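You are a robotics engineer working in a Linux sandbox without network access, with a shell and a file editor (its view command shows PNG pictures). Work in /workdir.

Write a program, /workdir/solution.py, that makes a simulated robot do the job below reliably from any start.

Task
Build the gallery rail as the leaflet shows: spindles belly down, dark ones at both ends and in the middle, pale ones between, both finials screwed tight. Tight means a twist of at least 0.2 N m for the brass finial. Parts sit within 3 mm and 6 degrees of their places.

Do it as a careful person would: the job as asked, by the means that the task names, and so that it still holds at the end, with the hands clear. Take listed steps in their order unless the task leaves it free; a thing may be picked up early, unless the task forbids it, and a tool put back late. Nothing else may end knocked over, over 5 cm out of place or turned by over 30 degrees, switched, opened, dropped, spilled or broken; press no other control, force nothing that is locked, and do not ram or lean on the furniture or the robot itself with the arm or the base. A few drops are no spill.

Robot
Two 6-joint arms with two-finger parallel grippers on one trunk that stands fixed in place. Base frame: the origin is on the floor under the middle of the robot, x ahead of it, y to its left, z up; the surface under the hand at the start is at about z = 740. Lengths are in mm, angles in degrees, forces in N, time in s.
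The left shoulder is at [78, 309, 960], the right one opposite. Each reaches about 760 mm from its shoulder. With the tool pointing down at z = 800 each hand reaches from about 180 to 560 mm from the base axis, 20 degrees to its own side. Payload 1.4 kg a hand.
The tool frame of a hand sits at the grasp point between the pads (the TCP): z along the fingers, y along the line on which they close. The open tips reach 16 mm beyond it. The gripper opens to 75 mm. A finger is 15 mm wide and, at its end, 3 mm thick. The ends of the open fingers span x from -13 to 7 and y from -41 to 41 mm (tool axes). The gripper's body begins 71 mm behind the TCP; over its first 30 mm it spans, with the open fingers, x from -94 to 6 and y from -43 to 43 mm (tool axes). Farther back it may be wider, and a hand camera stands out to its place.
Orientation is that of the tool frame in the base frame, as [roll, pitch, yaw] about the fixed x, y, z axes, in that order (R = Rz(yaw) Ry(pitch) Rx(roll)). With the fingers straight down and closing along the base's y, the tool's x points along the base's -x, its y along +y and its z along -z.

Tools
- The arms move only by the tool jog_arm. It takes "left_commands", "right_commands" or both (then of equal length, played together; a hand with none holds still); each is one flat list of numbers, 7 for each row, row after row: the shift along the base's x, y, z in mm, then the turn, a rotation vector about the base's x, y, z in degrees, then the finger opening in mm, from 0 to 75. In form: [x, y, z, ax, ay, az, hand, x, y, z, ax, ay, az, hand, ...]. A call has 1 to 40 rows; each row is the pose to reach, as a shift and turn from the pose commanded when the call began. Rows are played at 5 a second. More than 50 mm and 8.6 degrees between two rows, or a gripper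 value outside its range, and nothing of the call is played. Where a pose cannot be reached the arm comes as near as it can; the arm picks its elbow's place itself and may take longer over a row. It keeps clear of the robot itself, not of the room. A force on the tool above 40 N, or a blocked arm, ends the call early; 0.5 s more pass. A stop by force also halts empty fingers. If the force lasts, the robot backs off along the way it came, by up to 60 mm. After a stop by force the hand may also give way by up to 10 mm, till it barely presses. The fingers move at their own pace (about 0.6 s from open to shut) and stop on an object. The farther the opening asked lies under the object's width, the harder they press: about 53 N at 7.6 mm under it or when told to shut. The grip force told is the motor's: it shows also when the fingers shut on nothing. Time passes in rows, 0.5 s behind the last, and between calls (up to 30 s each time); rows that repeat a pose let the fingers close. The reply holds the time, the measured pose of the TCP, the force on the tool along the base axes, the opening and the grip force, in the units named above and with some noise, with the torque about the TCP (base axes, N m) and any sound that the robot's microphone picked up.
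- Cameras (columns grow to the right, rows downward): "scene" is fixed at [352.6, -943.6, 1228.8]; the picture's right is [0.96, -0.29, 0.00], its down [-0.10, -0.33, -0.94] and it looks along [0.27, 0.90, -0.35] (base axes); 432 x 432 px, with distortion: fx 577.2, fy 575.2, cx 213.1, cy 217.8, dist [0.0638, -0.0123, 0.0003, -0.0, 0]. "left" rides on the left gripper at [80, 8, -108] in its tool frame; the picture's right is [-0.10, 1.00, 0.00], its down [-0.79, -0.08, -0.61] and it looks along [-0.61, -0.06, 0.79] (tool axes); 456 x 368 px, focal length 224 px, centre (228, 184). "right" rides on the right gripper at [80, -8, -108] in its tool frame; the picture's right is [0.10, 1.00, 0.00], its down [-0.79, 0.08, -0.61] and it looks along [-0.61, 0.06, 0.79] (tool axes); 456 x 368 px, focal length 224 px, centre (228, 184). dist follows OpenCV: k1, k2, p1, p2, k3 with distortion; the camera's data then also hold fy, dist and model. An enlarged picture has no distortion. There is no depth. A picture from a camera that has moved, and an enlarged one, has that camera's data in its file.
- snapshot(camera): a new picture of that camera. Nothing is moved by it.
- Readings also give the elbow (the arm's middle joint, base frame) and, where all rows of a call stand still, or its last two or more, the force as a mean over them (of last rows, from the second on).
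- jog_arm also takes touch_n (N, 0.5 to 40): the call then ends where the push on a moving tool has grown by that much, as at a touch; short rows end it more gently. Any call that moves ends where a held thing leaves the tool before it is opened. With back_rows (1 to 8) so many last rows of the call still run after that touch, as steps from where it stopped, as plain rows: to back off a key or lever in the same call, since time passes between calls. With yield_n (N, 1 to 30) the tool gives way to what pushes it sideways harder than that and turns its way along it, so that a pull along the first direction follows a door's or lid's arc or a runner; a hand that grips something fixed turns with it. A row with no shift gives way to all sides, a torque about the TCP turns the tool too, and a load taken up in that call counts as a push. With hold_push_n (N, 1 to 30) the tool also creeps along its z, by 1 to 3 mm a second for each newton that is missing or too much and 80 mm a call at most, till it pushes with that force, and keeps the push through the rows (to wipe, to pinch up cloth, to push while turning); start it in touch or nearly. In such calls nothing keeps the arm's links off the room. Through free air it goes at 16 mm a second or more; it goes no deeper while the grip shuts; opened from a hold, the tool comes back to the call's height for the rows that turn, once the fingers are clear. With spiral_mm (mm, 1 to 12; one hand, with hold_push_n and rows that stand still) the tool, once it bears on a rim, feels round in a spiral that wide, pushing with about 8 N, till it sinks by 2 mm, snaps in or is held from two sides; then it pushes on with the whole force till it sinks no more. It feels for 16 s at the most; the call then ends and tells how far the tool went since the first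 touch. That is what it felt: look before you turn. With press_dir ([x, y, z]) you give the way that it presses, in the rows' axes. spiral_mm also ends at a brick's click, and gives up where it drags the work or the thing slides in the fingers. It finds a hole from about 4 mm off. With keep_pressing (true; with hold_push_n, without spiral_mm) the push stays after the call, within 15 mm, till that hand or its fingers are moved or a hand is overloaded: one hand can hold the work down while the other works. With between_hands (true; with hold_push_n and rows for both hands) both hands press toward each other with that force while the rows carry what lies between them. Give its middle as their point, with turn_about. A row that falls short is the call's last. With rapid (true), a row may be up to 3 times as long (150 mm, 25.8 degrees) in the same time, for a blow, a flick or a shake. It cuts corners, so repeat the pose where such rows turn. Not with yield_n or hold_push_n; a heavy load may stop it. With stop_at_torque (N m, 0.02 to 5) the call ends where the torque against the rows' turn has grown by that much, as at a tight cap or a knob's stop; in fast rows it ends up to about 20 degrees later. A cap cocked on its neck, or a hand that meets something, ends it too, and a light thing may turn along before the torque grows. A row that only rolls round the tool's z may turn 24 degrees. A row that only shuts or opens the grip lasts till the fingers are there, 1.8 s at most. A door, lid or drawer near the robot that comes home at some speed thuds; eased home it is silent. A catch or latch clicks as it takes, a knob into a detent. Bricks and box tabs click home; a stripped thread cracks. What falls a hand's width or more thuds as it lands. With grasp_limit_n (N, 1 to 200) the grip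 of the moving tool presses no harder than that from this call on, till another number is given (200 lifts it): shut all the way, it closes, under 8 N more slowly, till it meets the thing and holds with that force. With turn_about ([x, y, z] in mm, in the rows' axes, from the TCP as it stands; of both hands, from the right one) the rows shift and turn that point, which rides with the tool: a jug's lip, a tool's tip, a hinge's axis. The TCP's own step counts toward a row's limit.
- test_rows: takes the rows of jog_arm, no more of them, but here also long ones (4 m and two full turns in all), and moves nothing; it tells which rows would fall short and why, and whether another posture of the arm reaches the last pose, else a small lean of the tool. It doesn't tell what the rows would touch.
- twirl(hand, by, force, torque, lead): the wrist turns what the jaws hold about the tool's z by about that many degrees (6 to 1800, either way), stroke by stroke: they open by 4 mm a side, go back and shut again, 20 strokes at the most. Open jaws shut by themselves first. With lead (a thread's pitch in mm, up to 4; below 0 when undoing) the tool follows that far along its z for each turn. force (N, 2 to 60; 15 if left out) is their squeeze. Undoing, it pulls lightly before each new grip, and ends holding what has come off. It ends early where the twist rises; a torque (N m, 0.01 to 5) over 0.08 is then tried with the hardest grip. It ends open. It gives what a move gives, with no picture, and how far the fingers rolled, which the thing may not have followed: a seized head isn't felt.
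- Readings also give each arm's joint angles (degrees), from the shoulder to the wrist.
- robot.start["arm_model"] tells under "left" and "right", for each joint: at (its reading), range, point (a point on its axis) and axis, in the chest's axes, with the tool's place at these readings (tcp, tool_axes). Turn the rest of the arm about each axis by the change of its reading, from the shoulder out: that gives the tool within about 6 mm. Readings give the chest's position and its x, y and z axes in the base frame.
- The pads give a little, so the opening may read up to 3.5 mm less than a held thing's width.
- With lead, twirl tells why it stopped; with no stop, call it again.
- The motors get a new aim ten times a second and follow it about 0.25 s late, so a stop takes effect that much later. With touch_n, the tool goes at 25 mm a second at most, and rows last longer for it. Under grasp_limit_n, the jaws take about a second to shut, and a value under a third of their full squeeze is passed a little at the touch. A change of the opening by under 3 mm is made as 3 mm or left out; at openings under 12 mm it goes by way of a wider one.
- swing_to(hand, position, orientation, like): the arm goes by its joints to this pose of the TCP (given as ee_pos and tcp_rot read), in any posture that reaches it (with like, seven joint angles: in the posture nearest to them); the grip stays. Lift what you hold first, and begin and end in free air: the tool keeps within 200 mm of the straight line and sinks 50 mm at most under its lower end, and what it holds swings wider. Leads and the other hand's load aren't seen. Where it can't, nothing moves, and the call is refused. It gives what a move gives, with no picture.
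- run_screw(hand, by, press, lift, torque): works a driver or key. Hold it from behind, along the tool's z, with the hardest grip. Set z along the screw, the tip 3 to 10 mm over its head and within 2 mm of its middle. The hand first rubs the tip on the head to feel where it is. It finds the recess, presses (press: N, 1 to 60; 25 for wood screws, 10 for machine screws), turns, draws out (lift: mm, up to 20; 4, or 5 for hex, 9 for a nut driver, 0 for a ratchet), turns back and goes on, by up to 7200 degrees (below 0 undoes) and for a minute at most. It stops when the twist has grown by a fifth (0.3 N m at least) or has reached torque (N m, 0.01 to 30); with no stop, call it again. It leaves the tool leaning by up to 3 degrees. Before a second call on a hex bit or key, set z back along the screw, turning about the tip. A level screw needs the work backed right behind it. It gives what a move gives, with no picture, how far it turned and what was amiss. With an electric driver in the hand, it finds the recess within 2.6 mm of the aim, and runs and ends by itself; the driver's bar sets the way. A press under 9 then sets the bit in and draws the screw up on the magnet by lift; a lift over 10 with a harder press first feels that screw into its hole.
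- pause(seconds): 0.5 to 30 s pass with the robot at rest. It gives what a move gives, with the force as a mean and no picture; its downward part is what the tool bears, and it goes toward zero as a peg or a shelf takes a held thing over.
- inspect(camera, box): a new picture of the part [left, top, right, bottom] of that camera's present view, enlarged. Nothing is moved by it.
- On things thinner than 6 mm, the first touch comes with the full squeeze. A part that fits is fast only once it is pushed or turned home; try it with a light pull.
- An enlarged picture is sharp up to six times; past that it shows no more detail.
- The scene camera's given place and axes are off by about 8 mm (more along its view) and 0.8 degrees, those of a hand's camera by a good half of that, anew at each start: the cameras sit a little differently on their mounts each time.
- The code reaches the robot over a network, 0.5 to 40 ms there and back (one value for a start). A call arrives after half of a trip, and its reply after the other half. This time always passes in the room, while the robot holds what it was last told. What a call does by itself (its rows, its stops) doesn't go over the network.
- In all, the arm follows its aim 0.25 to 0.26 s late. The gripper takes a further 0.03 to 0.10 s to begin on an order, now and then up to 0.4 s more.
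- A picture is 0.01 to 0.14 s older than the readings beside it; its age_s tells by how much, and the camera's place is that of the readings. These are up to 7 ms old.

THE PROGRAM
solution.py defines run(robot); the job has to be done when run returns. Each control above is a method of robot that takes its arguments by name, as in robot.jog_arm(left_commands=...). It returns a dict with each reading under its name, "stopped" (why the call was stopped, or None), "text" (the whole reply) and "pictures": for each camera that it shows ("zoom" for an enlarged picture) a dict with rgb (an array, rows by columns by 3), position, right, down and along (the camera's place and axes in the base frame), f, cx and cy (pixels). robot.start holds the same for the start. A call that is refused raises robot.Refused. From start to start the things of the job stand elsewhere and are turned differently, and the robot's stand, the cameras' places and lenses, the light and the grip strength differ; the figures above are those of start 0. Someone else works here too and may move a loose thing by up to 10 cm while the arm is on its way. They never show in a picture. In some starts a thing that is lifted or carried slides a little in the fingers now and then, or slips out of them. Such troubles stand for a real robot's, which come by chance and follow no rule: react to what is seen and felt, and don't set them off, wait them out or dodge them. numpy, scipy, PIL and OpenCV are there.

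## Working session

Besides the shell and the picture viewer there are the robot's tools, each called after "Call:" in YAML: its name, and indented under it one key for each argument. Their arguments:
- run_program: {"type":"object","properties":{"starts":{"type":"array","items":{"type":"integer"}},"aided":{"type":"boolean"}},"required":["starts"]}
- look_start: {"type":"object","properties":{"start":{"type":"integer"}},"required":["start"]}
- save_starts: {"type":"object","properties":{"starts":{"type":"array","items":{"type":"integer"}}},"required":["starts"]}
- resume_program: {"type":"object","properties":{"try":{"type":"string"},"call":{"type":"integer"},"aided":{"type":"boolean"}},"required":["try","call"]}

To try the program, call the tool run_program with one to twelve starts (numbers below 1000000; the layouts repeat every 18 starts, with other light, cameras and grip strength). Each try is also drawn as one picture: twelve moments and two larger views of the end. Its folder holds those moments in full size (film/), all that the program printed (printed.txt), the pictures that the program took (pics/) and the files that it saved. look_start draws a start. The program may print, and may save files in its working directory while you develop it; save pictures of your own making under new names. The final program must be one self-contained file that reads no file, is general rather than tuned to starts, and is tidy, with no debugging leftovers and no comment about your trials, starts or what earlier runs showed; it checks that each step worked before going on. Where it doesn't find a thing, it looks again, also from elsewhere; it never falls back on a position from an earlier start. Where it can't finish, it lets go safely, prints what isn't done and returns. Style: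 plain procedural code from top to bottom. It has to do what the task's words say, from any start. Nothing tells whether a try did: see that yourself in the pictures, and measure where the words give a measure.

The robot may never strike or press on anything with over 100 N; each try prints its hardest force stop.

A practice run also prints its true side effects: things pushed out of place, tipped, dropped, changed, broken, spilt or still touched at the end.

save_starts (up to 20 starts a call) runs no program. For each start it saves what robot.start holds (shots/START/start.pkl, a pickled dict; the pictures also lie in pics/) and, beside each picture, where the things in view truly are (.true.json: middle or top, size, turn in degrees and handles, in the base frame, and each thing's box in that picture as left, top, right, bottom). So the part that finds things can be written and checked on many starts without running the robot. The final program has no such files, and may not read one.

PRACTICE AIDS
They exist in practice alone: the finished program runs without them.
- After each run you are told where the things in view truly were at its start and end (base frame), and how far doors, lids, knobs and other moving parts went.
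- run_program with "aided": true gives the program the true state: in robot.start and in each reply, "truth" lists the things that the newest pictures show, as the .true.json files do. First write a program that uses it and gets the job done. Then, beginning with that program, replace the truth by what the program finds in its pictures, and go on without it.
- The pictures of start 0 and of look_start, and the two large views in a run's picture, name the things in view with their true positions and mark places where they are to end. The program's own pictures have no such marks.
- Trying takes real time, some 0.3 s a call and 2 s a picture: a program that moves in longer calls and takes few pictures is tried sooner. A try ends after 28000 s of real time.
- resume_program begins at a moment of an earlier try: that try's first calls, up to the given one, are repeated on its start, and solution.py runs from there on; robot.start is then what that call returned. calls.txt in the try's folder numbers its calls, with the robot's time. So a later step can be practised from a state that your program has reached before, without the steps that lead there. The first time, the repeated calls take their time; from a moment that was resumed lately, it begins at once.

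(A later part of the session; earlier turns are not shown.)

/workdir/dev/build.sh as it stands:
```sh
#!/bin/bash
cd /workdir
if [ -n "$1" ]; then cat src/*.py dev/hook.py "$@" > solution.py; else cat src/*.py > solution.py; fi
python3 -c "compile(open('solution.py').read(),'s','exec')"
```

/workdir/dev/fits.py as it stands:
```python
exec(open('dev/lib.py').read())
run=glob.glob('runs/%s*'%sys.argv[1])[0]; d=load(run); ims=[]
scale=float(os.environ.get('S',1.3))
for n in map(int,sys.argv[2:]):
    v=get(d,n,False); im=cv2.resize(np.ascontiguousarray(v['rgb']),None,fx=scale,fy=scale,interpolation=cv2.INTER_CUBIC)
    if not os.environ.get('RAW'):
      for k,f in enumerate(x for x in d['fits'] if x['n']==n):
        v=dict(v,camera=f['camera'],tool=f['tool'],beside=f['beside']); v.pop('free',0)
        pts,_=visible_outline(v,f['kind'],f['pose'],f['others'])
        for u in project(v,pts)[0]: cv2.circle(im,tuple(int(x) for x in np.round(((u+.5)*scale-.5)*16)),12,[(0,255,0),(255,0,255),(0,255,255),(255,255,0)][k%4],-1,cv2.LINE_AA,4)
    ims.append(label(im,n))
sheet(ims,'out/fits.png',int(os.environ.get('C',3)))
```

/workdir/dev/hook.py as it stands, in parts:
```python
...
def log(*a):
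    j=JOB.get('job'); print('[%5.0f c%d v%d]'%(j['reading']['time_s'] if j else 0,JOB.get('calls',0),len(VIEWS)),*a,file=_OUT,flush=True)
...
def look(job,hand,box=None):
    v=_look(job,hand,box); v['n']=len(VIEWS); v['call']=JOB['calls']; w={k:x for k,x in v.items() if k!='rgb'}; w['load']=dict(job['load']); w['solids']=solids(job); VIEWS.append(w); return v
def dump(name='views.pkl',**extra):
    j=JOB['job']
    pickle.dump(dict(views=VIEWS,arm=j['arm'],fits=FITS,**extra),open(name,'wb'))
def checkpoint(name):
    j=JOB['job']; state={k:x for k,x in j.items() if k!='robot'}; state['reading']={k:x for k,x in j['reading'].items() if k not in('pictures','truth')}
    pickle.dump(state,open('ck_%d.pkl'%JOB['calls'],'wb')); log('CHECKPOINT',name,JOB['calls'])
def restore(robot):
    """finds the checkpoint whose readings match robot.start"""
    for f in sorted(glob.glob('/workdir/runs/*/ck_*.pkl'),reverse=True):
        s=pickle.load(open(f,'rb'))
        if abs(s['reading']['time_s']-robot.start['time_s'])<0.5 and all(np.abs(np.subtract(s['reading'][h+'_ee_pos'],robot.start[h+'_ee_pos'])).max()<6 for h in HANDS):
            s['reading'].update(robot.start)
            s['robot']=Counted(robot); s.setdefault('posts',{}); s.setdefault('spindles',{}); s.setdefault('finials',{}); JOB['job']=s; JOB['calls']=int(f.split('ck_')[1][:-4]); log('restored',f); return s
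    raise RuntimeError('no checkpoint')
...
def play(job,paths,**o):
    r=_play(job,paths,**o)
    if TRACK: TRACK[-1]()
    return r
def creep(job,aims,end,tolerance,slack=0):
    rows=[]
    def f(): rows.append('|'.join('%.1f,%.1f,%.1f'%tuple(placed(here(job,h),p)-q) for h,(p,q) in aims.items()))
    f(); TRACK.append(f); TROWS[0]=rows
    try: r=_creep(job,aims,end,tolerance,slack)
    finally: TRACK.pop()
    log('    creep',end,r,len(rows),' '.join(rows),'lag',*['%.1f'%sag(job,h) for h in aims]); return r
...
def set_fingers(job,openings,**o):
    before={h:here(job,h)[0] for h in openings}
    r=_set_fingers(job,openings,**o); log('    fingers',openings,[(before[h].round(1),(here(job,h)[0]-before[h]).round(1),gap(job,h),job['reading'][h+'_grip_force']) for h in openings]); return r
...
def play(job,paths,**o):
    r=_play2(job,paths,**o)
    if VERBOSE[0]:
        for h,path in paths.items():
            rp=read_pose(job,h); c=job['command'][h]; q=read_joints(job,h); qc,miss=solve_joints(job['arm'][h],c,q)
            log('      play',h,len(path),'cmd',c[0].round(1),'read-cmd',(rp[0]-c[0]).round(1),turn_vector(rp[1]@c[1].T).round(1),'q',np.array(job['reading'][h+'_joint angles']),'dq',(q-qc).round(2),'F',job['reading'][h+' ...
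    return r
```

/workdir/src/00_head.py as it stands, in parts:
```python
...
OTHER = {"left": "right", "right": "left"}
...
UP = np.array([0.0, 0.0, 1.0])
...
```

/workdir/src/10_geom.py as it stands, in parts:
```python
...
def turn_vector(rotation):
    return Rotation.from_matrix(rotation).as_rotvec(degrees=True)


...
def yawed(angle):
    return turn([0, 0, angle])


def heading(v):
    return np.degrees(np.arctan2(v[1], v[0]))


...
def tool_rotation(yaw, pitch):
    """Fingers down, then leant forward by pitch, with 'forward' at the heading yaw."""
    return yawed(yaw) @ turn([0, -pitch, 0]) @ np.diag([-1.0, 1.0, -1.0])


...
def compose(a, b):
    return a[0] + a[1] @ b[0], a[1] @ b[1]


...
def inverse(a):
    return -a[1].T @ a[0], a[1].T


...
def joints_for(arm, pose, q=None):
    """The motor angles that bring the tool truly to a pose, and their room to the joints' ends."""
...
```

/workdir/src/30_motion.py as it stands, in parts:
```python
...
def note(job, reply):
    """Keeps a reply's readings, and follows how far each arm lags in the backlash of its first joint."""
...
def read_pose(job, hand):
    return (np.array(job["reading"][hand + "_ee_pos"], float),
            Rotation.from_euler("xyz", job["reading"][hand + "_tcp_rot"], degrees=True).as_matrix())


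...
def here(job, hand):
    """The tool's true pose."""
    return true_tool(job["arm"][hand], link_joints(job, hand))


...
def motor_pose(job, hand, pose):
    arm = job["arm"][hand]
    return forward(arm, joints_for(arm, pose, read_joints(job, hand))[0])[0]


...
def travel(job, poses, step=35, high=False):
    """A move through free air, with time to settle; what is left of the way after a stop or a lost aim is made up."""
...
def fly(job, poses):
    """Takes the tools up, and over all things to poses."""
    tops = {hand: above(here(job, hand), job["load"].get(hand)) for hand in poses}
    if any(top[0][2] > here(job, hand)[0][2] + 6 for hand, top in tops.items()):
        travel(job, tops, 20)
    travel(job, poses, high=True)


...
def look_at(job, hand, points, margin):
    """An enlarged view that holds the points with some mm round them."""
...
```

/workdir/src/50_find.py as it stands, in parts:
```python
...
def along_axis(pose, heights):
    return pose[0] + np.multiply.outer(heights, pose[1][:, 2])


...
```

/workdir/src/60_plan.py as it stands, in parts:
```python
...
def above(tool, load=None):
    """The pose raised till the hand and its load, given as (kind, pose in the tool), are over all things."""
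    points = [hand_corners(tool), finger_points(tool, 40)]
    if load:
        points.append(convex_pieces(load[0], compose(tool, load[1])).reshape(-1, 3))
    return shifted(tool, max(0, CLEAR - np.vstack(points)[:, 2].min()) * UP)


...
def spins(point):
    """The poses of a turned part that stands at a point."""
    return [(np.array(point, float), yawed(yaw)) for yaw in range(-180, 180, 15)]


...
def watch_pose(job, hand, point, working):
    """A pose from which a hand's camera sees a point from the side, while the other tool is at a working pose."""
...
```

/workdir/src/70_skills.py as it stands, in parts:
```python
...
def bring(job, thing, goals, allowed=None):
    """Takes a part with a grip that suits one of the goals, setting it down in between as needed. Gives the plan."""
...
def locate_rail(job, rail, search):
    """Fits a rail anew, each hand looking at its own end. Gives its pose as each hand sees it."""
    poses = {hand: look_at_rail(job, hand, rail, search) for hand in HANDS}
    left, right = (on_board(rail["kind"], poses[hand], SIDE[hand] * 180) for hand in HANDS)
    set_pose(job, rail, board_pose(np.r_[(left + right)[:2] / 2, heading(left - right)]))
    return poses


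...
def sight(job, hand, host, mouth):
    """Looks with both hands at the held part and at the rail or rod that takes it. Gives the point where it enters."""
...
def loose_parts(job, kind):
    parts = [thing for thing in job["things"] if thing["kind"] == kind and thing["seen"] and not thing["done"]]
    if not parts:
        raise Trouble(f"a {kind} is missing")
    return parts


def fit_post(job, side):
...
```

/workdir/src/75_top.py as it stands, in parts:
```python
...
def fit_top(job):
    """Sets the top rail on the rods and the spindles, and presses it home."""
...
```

View /workdir/out/fits.png

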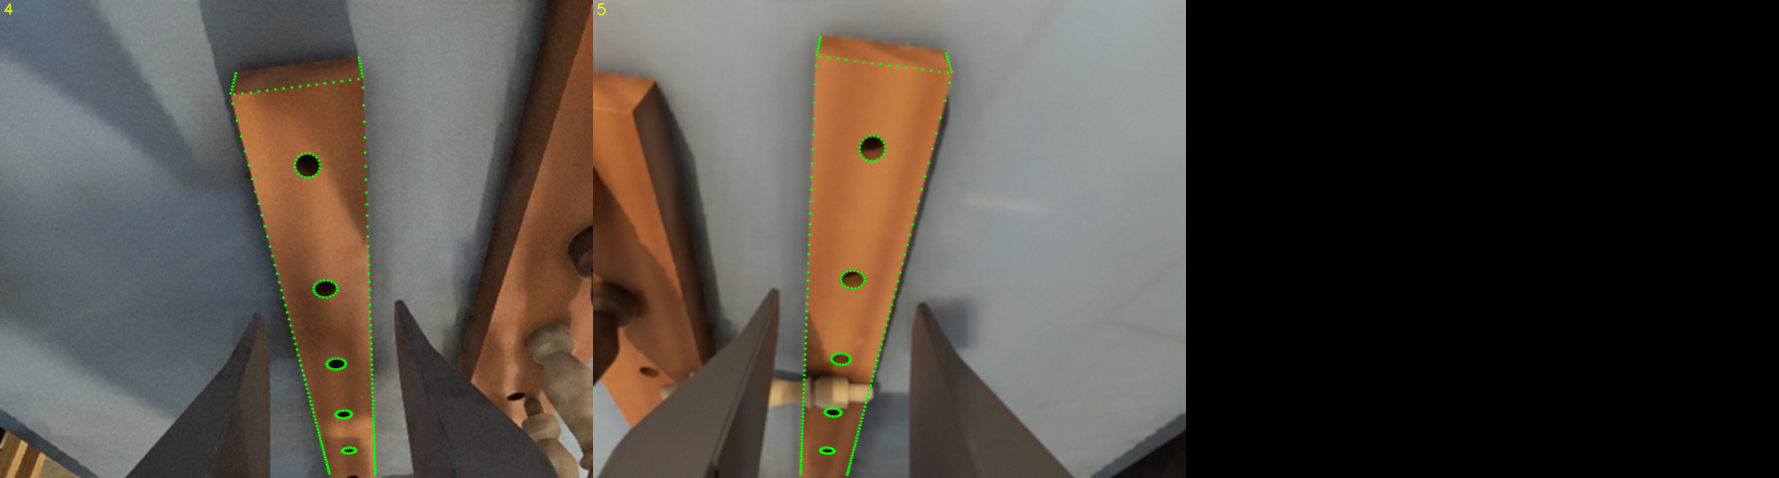

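```bash
cd /workdir && cat > dev/r3.py <<'E'
def tlog(job,hand,tag,names=('finial','rail')):
    look(job,hand)
    log('TRUTH',tag,[(t['name'],t['centre'],t.get('yaw'),t.get('tilt'),{k:v for k,v in t.items() if k not in('name','centre','yaw','tilt','size','box')}) for t in JOB.get('truth',[]) if any(n in t['name'] for n in names)])
def run(robot):
    try:
        job=restore(robot)
        if not job['top']['done']:
            locate_rail(job,job['bottom'],10)
            for side in (1,-1):
                if side not in job['posts']: fit_post(job,side); checkpoint('post')
            fit_top(job); checkpoint('top')
        side=1; rod=job['rods'][side]
        thing=max(loose_parts(job,'finial'),key=lambda t:side*t['pose'][0][1])
        top=along_axis(rod['pose'],95)
        plan=bring(job,thing,spins(top-8*UP),lambda held:held[1][2,2]<-0.999); hand=plan['hand']; goal=plan['goal']
        hover=compose((top+18*UP,goal[1]),inverse(job['load'][hand][1]))
        fly(job,{hand:above(hover,job['load'][hand]),OTHER[hand]:watch_pose(job,OTHER[hand],top,hover)})
        travel(job,{hand:hover},15); checkpoint('hover')
        mouth=sight(job,hand,rod,top)
        travel(job,{hand:compose((mouth+18*UP,goal[1]),inverse(job['load'][hand][1]))},15)
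        creep(job,{hand:(job['load'][hand][1][0],mouth)},-8,0.6,9)
        tlog(job,hand,'set'); look_at(job,OTHER[hand],mouth,40); checkpoint('set')
        for k in range(4):
            r=note(job,job['robot'].twirl(hand=hand,by=360,force=15,lead=1.0)); job['command'][hand]=read_pose(job,hand)
            log('twirl',here(job,hand)[0],r[hand+'_joint angles'],r[hand+'_force'],r[hand+'_ft_torque'],r[hand+'_finger_gap']); tlog(job,hand,'twirl'); look_at(job,OTHER[hand],mouth,40)
    except Exception:
        log(traceback.format_exc())
    dump()
E
dev/build.sh dev/r3.py
```

```text
(no output)
```

Call:
resume_program:
  try: "024_start7"
  call: 154
  aided: true

```text
start 7: the program ran to its end; ended at 346 s after 187 calls; force stops 0; side effects: gallery finial0 is still touched; picture: runs/029_start7/film.png
truly, at the start (base frame, mm): bottom rail middle [599.0, -46.0, 798.0], turned -96.0 degrees; top rail middle [435.0, -55.0, 747.0], turned -89.0 degrees; end post middle [505.0, 189.0, 775.0], turned -50.0 degrees; end post middle [365.0, -156.0, 775.0], turned 176.0 degrees; dark spindle middle [522.0, 255.0, 797.0], turned -85.0 degrees; pale spindle middle [566.0, 259.0, 797.0], turned -85.0 degrees; pale spindle middle [581.0, -352.0, 797.0], turned -96.0 degrees; dark spindle middle [538.0, -347.0, 797.0], turned -96.0 degrees; dark spindle middle [609.0, 263.0, 797.0], turned -85.0 degrees; pale spindle middle [494.0, -343.0, 797.0], turned -96.0 degrees; pale spindle middle [653.0, 267.0, 797.0], turned -85.0 degrees; dark spindle middle [625.0, -357.0, 797.0], turned -96.0 degrees; brass finial middle [499.0, 374.0, 757.0], turned -56.0 degrees; brass finial middle [507.0, -430.0, 757.0], turned -89.0 degrees; spindle block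 middle [588.0, 261.0, 751.0], turned -85.0 degrees; spindle block middle [560.0, -350.0, 751.0], turned -96.0 degrees
truly, at the end (base frame, mm): bottom rail middle [417.0, -37.0, 798.0], turned -90.0 degrees; top rail middle [417.0, -36.0, 837.0], turned -89.0 degrees; end post middle [415.0, 179.0, 795.0], turned -38.0 degrees; end post middle [419.0, -252.0, 795.0], turned 158.0 degrees; dark spindle middle [522.0, 255.0, 797.0], turned -85.0 degrees; pale spindle middle [566.0, 259.0, 797.0], turned -85.0 degrees; pale spindle middle [581.0, -352.0, 797.0], turned -96.0 degrees; dark spindle middle [538.0, -347.0, 797.0], turned -96.0 degrees; dark spindle middle [609.0, 263.0, 797.0], turned -85.0 degrees; pale spindle middle [494.0, -343.0, 797.0], turned -96.0 degrees; pale spindle middle [653.0, 267.0, 797.0], turned -85.0 degrees; dark spindle middle [625.0, -357.0, 797.0], turned -96.0 degrees; brass finial middle [415.0, 179.0, 886.0], turned 18.0 degrees; brass finial middle [507.0, -430.0, 757.0], turned -89.0 degrees; spindle block middle [588.0, 261.0, 751.0], turned -85.0 degrees
```

```bash
cd /workdir && grep -A60 "CHECKPOINT post 2[4-9]" runs/029_start7/out.txt | cut -c1-900; n=$(grep -c "" <(ls runs/029_start7/pics/*.png)); echo $n; grep "fit sight" runs/029_start7/out.txt | tail -3
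```

```text
[  282 c278 v14] CHECKPOINT post 278
[  287 c280 v15]     fit look_at_rail top v14 share 0.94 n 176 moved [5.27 1.65 0.  ] turn [0.   0.   0.13]
[  287 c281 v16]     fit look_at_rail top v15 share 0.82 n 147 moved [5.97 3.58 0.  ] turn [0.   0.   0.32]
[  289 c283 v17]     fit look_at_rail top v16 share 0.98 n 249 moved [ 0.17 -1.03  0.  ] turn [0.   0.   0.18]
[  289 c284 v18]     fit look_at_rail top v17 share 0.95 n 242 moved [0.78 0.9  0.  ] turn [0.  0.  0.1]
[  295 c291 v18]     creep 1 True 8 -0.8,-0.7,23.6|-0.5,-3.0,23.3 -0.7,-0.7,16.5|-0.2,-0.6,16.0 0.6,-0.1,10.4|1.0,0.5,9.1 0.4,0.2,6.4|0.5,0.2,5.5 -0.1,0.8,4.4|0.2,0.2,4.4 0.1,0.7,2.2|0.1,0.9,2.9 -0.2,0.9,0.4|-0.0,0.9,1.5 -0.3,0.7,0.5|-0.1,0.4,0.3 lag 1.5 0.9
[  296 c292 v18]     fingers {'left': 0, 'right': 0} [(array([345.1, 113.4, 760.1]), array([-0.1, -0.1, -0.1]), 31.4, 55.4), (array([ 346.6, -224.9,  759.8]), array([ 0.4,  0.1, -0.2]), 31.4, 54.7)]
[  302 c295 v19]     fit sight_end top v18 share 1.00 n 94 moved [ 0.28 -0.59 -0.02] turn [0.02 0.   0.08]
[  302 c295 v19]     fit sight_end stem v18 share 0.72 n 164 moved [-1.15  0.24  0.  ] turn [0. 0. 0.]
[  302 c296 v20]     fit sight_end top v19 share 0.94 n 90 moved [ 0.43 -0.29  0.57] turn [-0.37 -0.   -0.05]
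[  302 c296 v20]     fit sight_end stem v19 share 0.73 n 172 moved [0.62 1.07 0.  ] turn [0. 0. 0.]
[  314 c310 v20]     creep -6 True 14 -0.4,-0.3,15.2|-2.9,-0.8,14.0 0.6,0.2,10.2|-0.8,-0.4,8.9 0.4,0.4,6.1|0.6,-0.1,4.9 0.2,0.5,3.7|0.5,-0.1,2.9 0.3,0.5,2.6|0.6,-0.2,2.0 0.5,0.5,1.4|0.4,-0.3,1.4 0.6,0.4,0.3|0.4,-0.3,0.5 0.5,0.2,-0.3|0.4,-0.6,0.8 0.6,0.5,-2.3|0.6,-0.7,-1.5 0.5,0.5,-2.1|0.4,-0.5,-2.0 0.1,0.7,-2.9|-0.2,-0.7,-3.4 0.2,0.6,-5.0|-0.3,-0.7,-4.9 0.1,0.1,-6.2|-0.4,-0.7,-6.0 0.2,0.1,-6.2|-0.4,-0.7,-6.4 lag 2.6 2.1
[  319 c317 v20]     creep 1.5 True 8 0.2,0.1,18.8|-0.4,-0.7,18.6 -0.2,0.0,11.1|-0.8,-0.8,11.0 0.1,0.4,6.3|0.3,-0.5,6.1 0.1,0.4,4.8|0.3,-0.5,4.8 0.1,0.4,4.2|0.1,-0.1,4.1 0.0,0.4,4.2|0.4,-0.1,3.8 -0.7,0.4,2.2|0.1,-0.1,2.4 -0.6,0.4,1.1|0.1,-0.1,1.2 lag 3.0 2.6
[  322 c320 v20]     fingers {'left': 46.0, 'right': 46.0} [(array([431.1, 131.3, 850.1]), array([-0.1,  0. , -0.1]), 46.4, 0.1), (array([ 433. , -207.8,  849.9]), array([-0. ,  0.1, -0.4]), 46.4, 0.1)]
[  324 c321 v20] CHECKPOINT top 321
[  324 c321 v20] > take ('left', 'finial', 'brass', '[515.5 370.1 763. ] yaw -90 pitch -0', '->', '[432.4 174.1 869. ] yaw -15 pitch -0', np.float64(7.3))
[  327 c323 v21]     fit fit_resting finial v20 share 0.47 n 62 moved [0.42 1.1  0.  ] turn [0. 0. 0.]
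[  330 c325 v22]     fit fit_resting finial v21 share 0.77 n 114 moved [ 0.95 -0.11  0.  ] turn [0. 0. 0.]
[  334 c331 v22]     creep 2 True 7 0.7,-0.6,13.2 -0.0,-1.0,7.9 0.1,-0.2,6.7 -0.8,-0.9,3.4 -1.2,0.4,2.7 -0.0,0.5,2.1 0.3,0.5,1.8 lag 2.5
[  335 c332 v22]     fingers {'left': 0} [(array([517.2, 371.6, 764.8]), array([-0.2,  0.8, -1.4]), 24.9, 55.4)]
[  338 c335 v22]     ease_up -0.5,0.0,-0.1 -1.8,-0.3,1.4 -1.0,-0.2,4.2
[  346 c339 v22] CHECKPOINT hover 339
[  346 c341 v24]     fit sight rod v22 share 0.44 n 7 moved [-0.05 -0.11 -0.  ] turn [0. 0. 0.]
[  346 c341 v24] Traceback (most recent call last):
  File "solution.py", line 1906, in run
    mouth=sight(job,hand,rod,top)
  File "solution.py", line 1627, in sight
    raise Trouble("the bottom rail isn't where it was")
<run_path>.Trouble: the bottom rail isn't where it was

24
[  302 c296 v20]     fit sight_end top v19 share 0.94 n 90 moved [ 0.43 -0.29  0.57] turn [-0.37 -0.   -0.05]
[  302 c296 v20]     fit sight_end stem v19 share 0.73 n 172 moved [0.62 1.07 0.  ] turn [0. 0. 0.]
[  346 c341 v24]     fit sight rod v22 share 0.44 n 7 moved [-0.05 -0.11 -0.  ] turn [0. 0. 0.]
```

```bash
cd /workdir && python3 dev/fits.py 029 18 19 20 21 22 23
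```

```text
(no output)
```

View /workdir/out/fits.png

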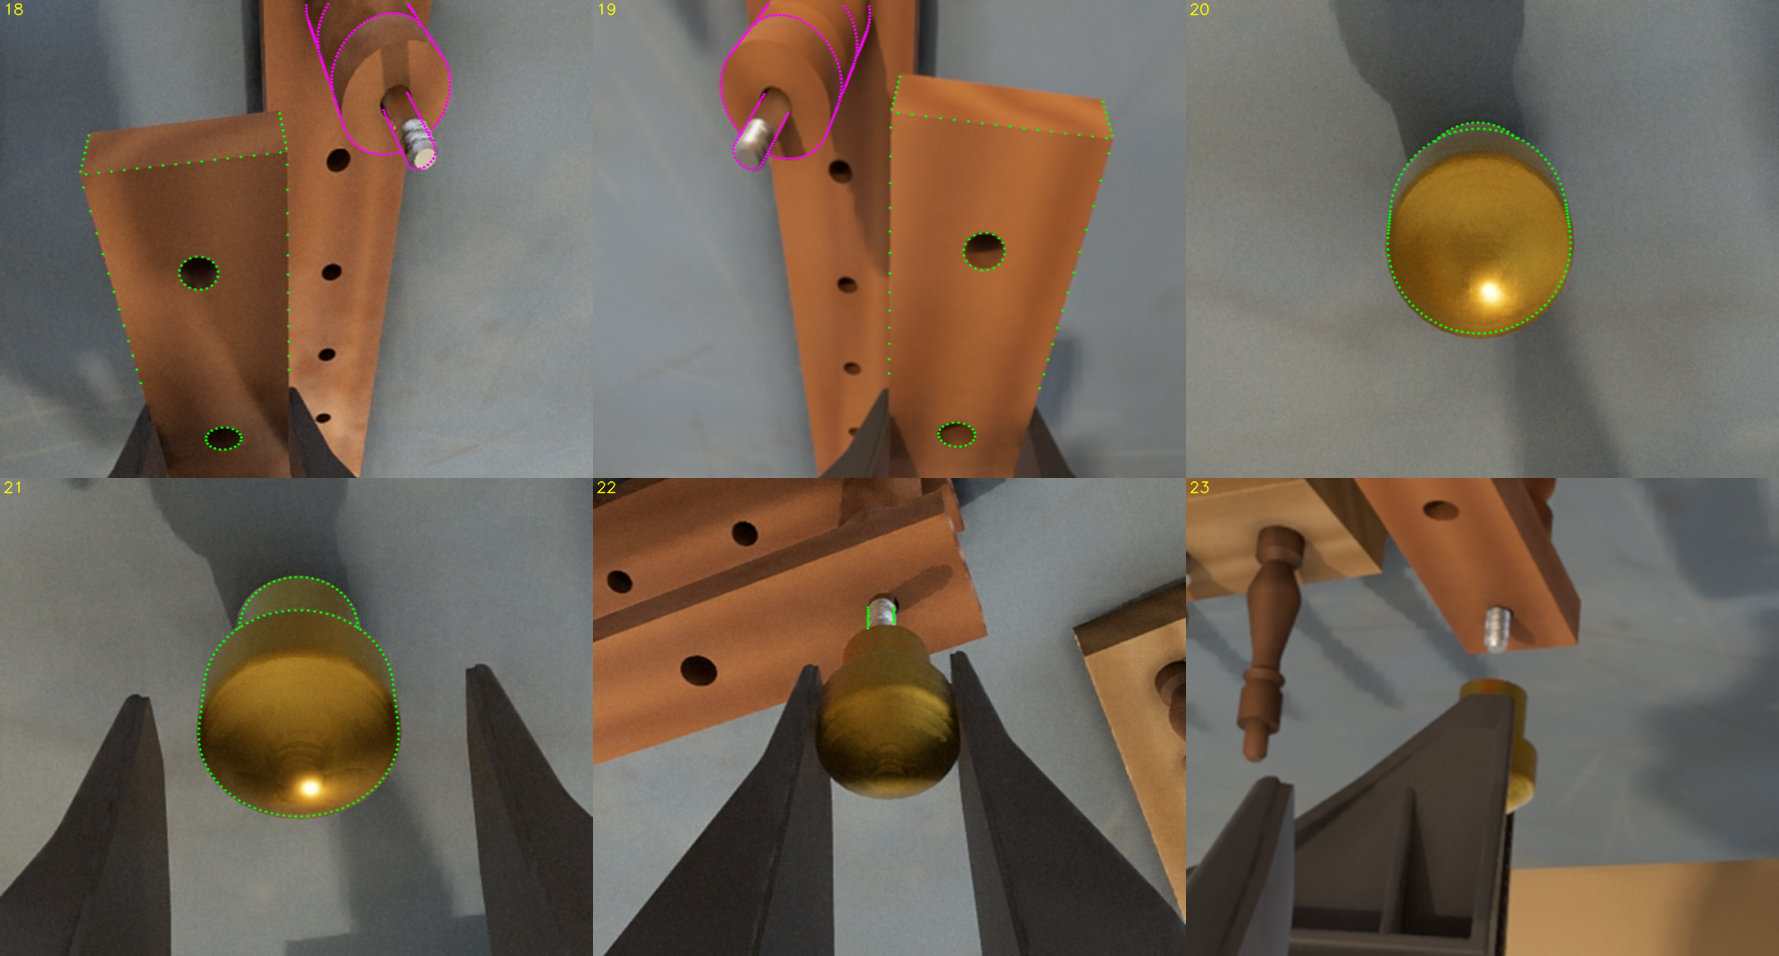

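```bash
cd /workdir && cat > dev/r3.py <<'E'
def tlog(job,hand,tag,names=('finial','rail')):
    look(job,hand)
    log('TRUTH',tag,[(t['name'],t['centre'],t.get('yaw'),t.get('tilt'),{k:v for k,v in t.items() if k not in('name','centre','yaw','tilt','size','box')}) for t in JOB.get('truth',[]) if any(n in t['name'] for n in names)])
def run(robot):
    try:
        job=restore(robot)
        side=1; rod=job['rods'][side]; hand='left'
        top=along_axis(rod['pose'],95)
        goal=compose(here(job,hand),job['load'][hand][1]); goal=(goal[0],yawed(heading(goal[1][:,0])))
        mouth=sight(job,hand,job['top'],top)
        travel(job,{hand:compose((mouth+18*UP,goal[1]),inverse(job['load'][hand][1]))},15)
        creep(job,{hand:(job['load'][hand][1][0],mouth)},-8,0.6,9)
        tlog(job,hand,'set'); look_at(job,OTHER[hand],mouth,40); checkpoint('set')
        for k in range(4):
            r=note(job,job['robot'].twirl(hand=hand,by=360,force=15,lead=1.0)); job['command'][hand]=read_pose(job,hand)
            log('twirl',here(job,hand)[0],r[hand+'_joint angles'],r[hand+'_force'],r[hand+'_ft_torque'],r[hand+'_finger_gap']); tlog(job,hand,'twirl'); look_at(job,OTHER[hand],mouth,40)
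    except Exception:
        log(traceback.format_exc())
    dump()
E
dev/build.sh dev/r3.py
```

```text
(no output)
```

Call:
resume_program:
  try: "029_start7"
  call: 339
  aided: true

```text
start 7: the program ran to its end; ended at 559 s after 37 calls; force stops 0; side effects: none; picture: runs/030_start7/film.png
truly, at the start (base frame, mm): bottom rail middle [599.0, -46.0, 798.0], turned -96.0 degrees; top rail middle [435.0, -55.0, 747.0], turned -89.0 degrees; end post middle [505.0, 189.0, 775.0], turned -50.0 degrees; end post middle [365.0, -156.0, 775.0], turned 176.0 degrees; dark spindle middle [522.0, 255.0, 797.0], turned -85.0 degrees; pale spindle middle [566.0, 259.0, 797.0], turned -85.0 degrees; pale spindle middle [581.0, -352.0, 797.0], turned -96.0 degrees; dark spindle middle [538.0, -347.0, 797.0], turned -96.0 degrees; dark spindle middle [609.0, 263.0, 797.0], turned -85.0 degrees; pale spindle middle [494.0, -343.0, 797.0], turned -96.0 degrees; pale spindle middle [653.0, 267.0, 797.0], turned -85.0 degrees; dark spindle middle [625.0, -357.0, 797.0], turned -96.0 degrees; brass finial middle [499.0, 374.0, 757.0], turned -56.0 degrees; brass finial middle [507.0, -430.0, 757.0], turned -89.0 degrees; spindle block middle [588.0, 261.0, 751.0], turned -85.0 degrees; spindle block middle [560.0, -350.0, 751.0], turned -96.0 degrees
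truly, at the end (base frame, mm): bottom rail middle [419.0, -31.0, 798.0], turned -90.0 degrees; top rail middle [419.0, -31.0, 837.0], turned -90.0 degrees; end post middle [419.0, 184.0, 795.0], turned -38.0 degrees; end post middle [419.0, -246.0, 795.0], turned 158.0 degrees; dark spindle middle [522.0, 255.0, 797.0], turned -85.0 degrees; pale spindle middle [566.0, 259.0, 797.0], turned -85.0 degrees; pale spindle middle [581.0, -352.0, 797.0], turned -96.0 degrees; dark spindle middle [538.0, -347.0, 797.0], turned -96.0 degrees; dark spindle middle [609.0, 263.0, 797.0], turned -85.0 degrees; pale spindle middle [494.0, -343.0, 797.0], turned -96.0 degrees; pale spindle middle [653.0, 267.0, 797.0], turned -85.0 degrees; dark spindle middle [625.0, -357.0, 797.0], turned -96.0 degrees; brass finial middle [419.0, 184.0, 867.0], turned -91.0 degrees; brass finial middle [507.0, -430.0, 757.0], turned -89.0 degrees; spindle block middle [588.0, 261.0, 751.0], turned -85.0 degrees
```

```bash
cd /workdir && cat runs/030_start7/out.txt | cut -c1-900; S=1 C=4 python3 dev/fits.py 030 0 1 3 5 7 9 11 10
```

```text
[  346 c339 v0] restored /workdir/runs/029_start7/ck_339.pkl
[  346 c341 v2]     fit sight top v0 share 0.84 n 75 moved [-0.32  1.21 -0.41] turn [0.  0.  0.1]
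[  346 c341 v2]     fit sight top v1 share 0.92 n 81 moved [-0.42  0.15 -0.18] turn [0.   0.   0.06]
[  346 c341 v2]     fit fit_load finial v0 share 0.70 n 108 moved [ 0.02  0.05 -1.14] turn [-0.06  0.87  0.  ]
[  362 c362 v2]     creep -8 True 21 -0.9,0.4,14.3 1.0,-0.8,10.9 -0.4,0.0,5.0 0.2,-0.1,4.8 -0.1,-0.0,3.3 0.6,-0.2,2.7 0.8,-0.3,2.4 0.0,-0.3,1.0 -0.4,-0.4,0.0 -0.3,-0.4,0.0 -0.2,-0.4,-0.2 -0.1,-0.6,-0.7 0.3,-0.4,-2.4 0.3,0.8,-4.3 0.3,0.8,-4.4 0.3,0.8,-4.5 0.3,0.8,-4.4 -0.0,0.3,-4.4 0.1,0.3,-4.7 -0.0,-0.1,-4.5 -0.0,-0.2,-4.5 lag 10.0
[  362 c363 v3] TRUTH set [('bottom rail', [417.0, -36.0, 798.0], -90.0, 0, {'foot_top_z': [740.0, 855.0]}), ('top rail', [417.0, -35.0, 837.0], -90.0, 0, {'foot_top_z': [830.0, 844.0]}), ('brass finial', [415.0, 179.0, 867.0], 18.0, 0, {'foot_top_z': [850.0, 885.0]}), ('brass finial', [507.0, -430.0, 757.0], -89.0, 0, {'foot_top_z': [740.0, 775.0]})]
[  362 c364 v4] CHECKPOINT set 364
[  362 c365 v4]    < twirl None fingers rolled: 103.0|strokes: 5
[  422 c365 v4] twirl [428.15 174.72 860.53] [24.6, 26.0, 0.0, 100.9, 57.4, 91.5, -117.9] [2.0, -1.3, 0.2] [-0.01, 0.02, -0.03] 75.0
[  422 c366 v5] TRUTH twirl [('bottom rail', [417.0, -35.0, 798.0], -89.0, 0, {'foot_top_z': [740.0, 855.0]}), ('top rail', [417.0, -35.0, 837.0], -89.0, 0, {'foot_top_z': [830.0, 844.0]}), ('brass finial', [415.0, 180.0, 867.0], -81.0, 0, {'foot_top_z': [850.0, 885.0]}), ('brass finial', [507.0, -430.0, 757.0], -89.0, 0, {'foot_top_z': [740.0, 775.0]})]
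[  422 c368 v6]    < twirl None fingers rolled: 3.0|strokes: 3
[  497 c368 v6] twirl [424.68 175.11 860.3 ] [24.8, 25.2, 0.0, 102.2, 56.7, 91.8, -117.6] [0.1, 0.3, 1.0] [-0.02, 0.02, 0.02] 74.5
[  497 c369 v7] TRUTH twirl [('bottom rail', [417.0, -32.0, 798.0], -89.0, 0, {'foot_top_z': [740.0, 855.0]}), ('top rail', [417.0, -33.0, 837.0], -89.0, 0, {'foot_top_z': [830.0, 844.0]}), ('brass finial', [414.0, 183.0, 867.0], -79.0, 0, {'foot_top_z': [850.0, 885.0]}), ('brass finial', [507.0, -430.0, 757.0], -89.0, 0, {'foot_top_z': [740.0, 775.0]})]
[  497 c371 v8]    < twirl the grip shut on nothing fingers rolled: 1.0|strokes: 1|stopped: the grip shut on nothing
[  557 c371 v8] twirl [419.17 170.19 860.66] [25.6, 24.3, 0.0, 103.3, 56.3, 91.3, -117.8] [0.8, 0.4, -0.5] [0.01, 0.03, -0.04] 0.0
[  557 c372 v9] TRUTH twirl [('bottom rail', [419.0, -31.0, 798.0], -90.0, 0, {'foot_top_z': [740.0, 855.0]}), ('top rail', [419.0, -31.0, 837.0], -90.0, 0, {'foot_top_z': [830.0, 844.0]}), ('brass finial', [419.0, 184.0, 867.0], -91.0, 0, {'foot_top_z': [850.0, 885.0]}), ('brass finial', [507.0, -430.0, 757.0], -89.0, 0, {'foot_top_z': [740.0, 775.0]})]
[  557 c374 v10]    < twirl the jaws are shut, and hold nothing fingers rolled: 0.0|strokes: 0|stopped: the jaws are shut, and hold nothing
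[  559 c374 v10] twirl [419.17 170.19 860.66] [25.6, 24.3, 0.0, 103.3, 56.3, 91.3, -117.8] [0.0, -0.4, 0.1] [-0.01, 0.02, 0.0] 0.0
[  559 c375 v11] TRUTH twirl [('bottom rail', [419.0, -31.0, 798.0], -90.0, 0, {'foot_top_z': [740.0, 855.0]}), ('top rail', [419.0, -31.0, 837.0], -90.0, 0, {'foot_top_z': [830.0, 844.0]}), ('brass finial', [419.0, 184.0, 867.0], -91.0, 0, {'foot_top_z': [850.0, 885.0]}), ('brass finial', [507.0, -430.0, 757.0], -89.0, 0, {'foot_top_z': [740.0, 775.0]})]
```

View /workdir/out/fits.png

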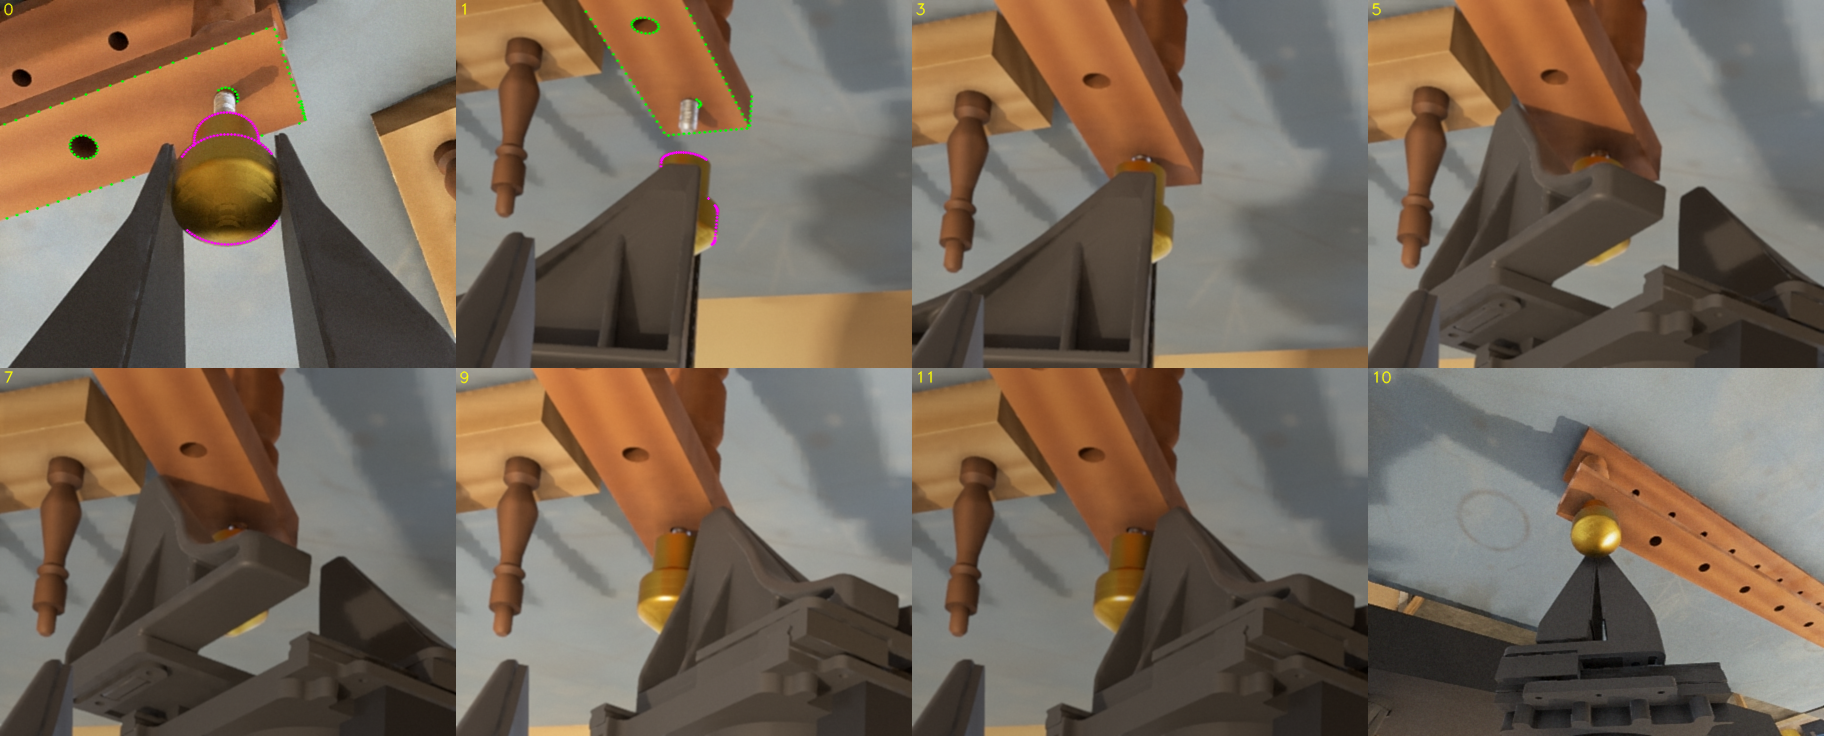

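```bash
cd /workdir; cat > dev/r4.py <<'E'
def tlog(job,hand,tag,names=('finial','bottom')):
    look(job,hand)
    log('TRUTH',tag,[(t['name'][:6],t['centre'],t.get('yaw'),t.get('tilt')) for t in JOB.get('truth',[]) if any(n in t['name'] for n in names) and abs(t['centre'][1])<300])
def arc(job,hand,centre,a,b):
    return [motor_pose(job,hand,(centre,tool_rotation(y,0))) for y in np.linspace(a,b,int(abs(a-b)/7.5)+2)]
def yaw_of(t): return heading(np.cross(t[1][:,1],UP))
def st(job,hand,centre,tag):
    r=job['reading']; t=here(job,hand)
    log(tag,'miss',(t[0]-centre).round(1),'yaw %.1f'%yaw_of(t),'lagrot',turn_vector(read_pose(job,hand)[1]@job['command'][hand][1].T).round(1),'F',r[hand+'_force'],'T',r[hand+'_ft_torque'],'gap',r[hand+'_finger_gap'],r[hand+'_grip_force'])
def run(robot):
    try:
        job=restore(robot); hand='left'
        t=here(job,hand); centre=t[0].copy(); y0=yaw_of(t)
        for y in range(-180,180,15):
            q,room=joints_for(job['arm'][hand],(centre,tool_rotation(y,0))); log(y,q.round(),round(room))
        hi,lo=60,-90
        play(job,{hand:[read_pose(job,hand)]})
        for k in range(18):
            set_fingers(job,{hand:37})
            play(job,{hand:(p:=arc(job,hand,centre,y0,hi))+p[-1:]}); st(job,hand,centre,'back')
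            set_fingers(job,{hand:0}); st(job,hand,centre,'shut')
            s=play(job,{hand:(p:=arc(job,hand,centre-2*UP,hi,lo))+p[-1:]},stop_at_torque=0.15); st(job,hand,centre,'turned %s'%s)
            y0=yaw_of(here(job,hand)); tlog(job,hand,k)
            if s: break
            centre[2]=min(centre[2],here(job,hand)[0][2])
        checkpoint('snug')
    except Exception:
        log(traceback.format_exc())
    dump()
E
dev/build.sh dev/r4.py
```

```text
(no output)
```

Call:
resume_program:
  try: "030_start7"
  call: 364
  aided: true

```text
start 7: the program ran to its end; ended at 582 s after 76 calls; force stops 0; side effects: gallery finial0 is still touched; picture: runs/031_start7/film.png
truly, at the start (base frame, mm): bottom rail middle [599.0, -46.0, 798.0], turned -96.0 degrees; top rail middle [435.0, -55.0, 747.0], turned -89.0 degrees; end post middle [505.0, 189.0, 775.0], turned -50.0 degrees; end post middle [365.0, -156.0, 775.0], turned 176.0 degrees; dark spindle middle [522.0, 255.0, 797.0], turned -85.0 degrees; pale spindle middle [566.0, 259.0, 797.0], turned -85.0 degrees; pale spindle middle [581.0, -352.0, 797.0], turned -96.0 degrees; dark spindle middle [538.0, -347.0, 797.0], turned -96.0 degrees; dark spindle middle [609.0, 263.0, 797.0], turned -85.0 degrees; pale spindle middle [494.0, -343.0, 797.0], turned -96.0 degrees; pale spindle middle [653.0, 267.0, 797.0], turned -85.0 degrees; dark spindle middle [625.0, -357.0, 797.0], turned -96.0 degrees; brass finial middle [499.0, 374.0, 757.0], turned -56.0 degrees; brass finial middle [507.0, -430.0, 757.0], turned -89.0 degrees; spindle block middle [588.0, 261.0, 751.0], turned -85.0 degrees; spindle block middle [560.0, -350.0, 751.0], turned -96.0 degrees
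truly, at the end (base frame, mm): bottom rail middle [419.0, -33.0, 798.0], turned -90.0 degrees; top rail middle [419.0, -32.0, 837.0], turned -90.0 degrees; end post middle [418.0, 182.0, 795.0], turned -37.0 degrees; end post middle [420.0, -248.0, 795.0], turned 158.0 degrees; dark spindle middle [522.0, 255.0, 797.0], turned -85.0 degrees; pale spindle middle [566.0, 259.0, 797.0], turned -85.0 degrees; pale spindle middle [581.0, -352.0, 797.0], turned -96.0 degrees; dark spindle middle [538.0, -347.0, 797.0], turned -96.0 degrees; dark spindle middle [609.0, 263.0, 797.0], turned -85.0 degrees; pale spindle middle [494.0, -343.0, 797.0], turned -96.0 degrees; pale spindle middle [653.0, 267.0, 797.0], turned -85.0 degrees; dark spindle middle [625.0, -357.0, 797.0], turned -96.0 degrees; brass finial middle [418.0, 182.0, 861.0], turned 16.0 degrees; brass finial middle [507.0, -430.0, 757.0], turned -89.0 degrees; spindle block middle [588.0, 261.0, 751.0], turned -85.0 degrees
```

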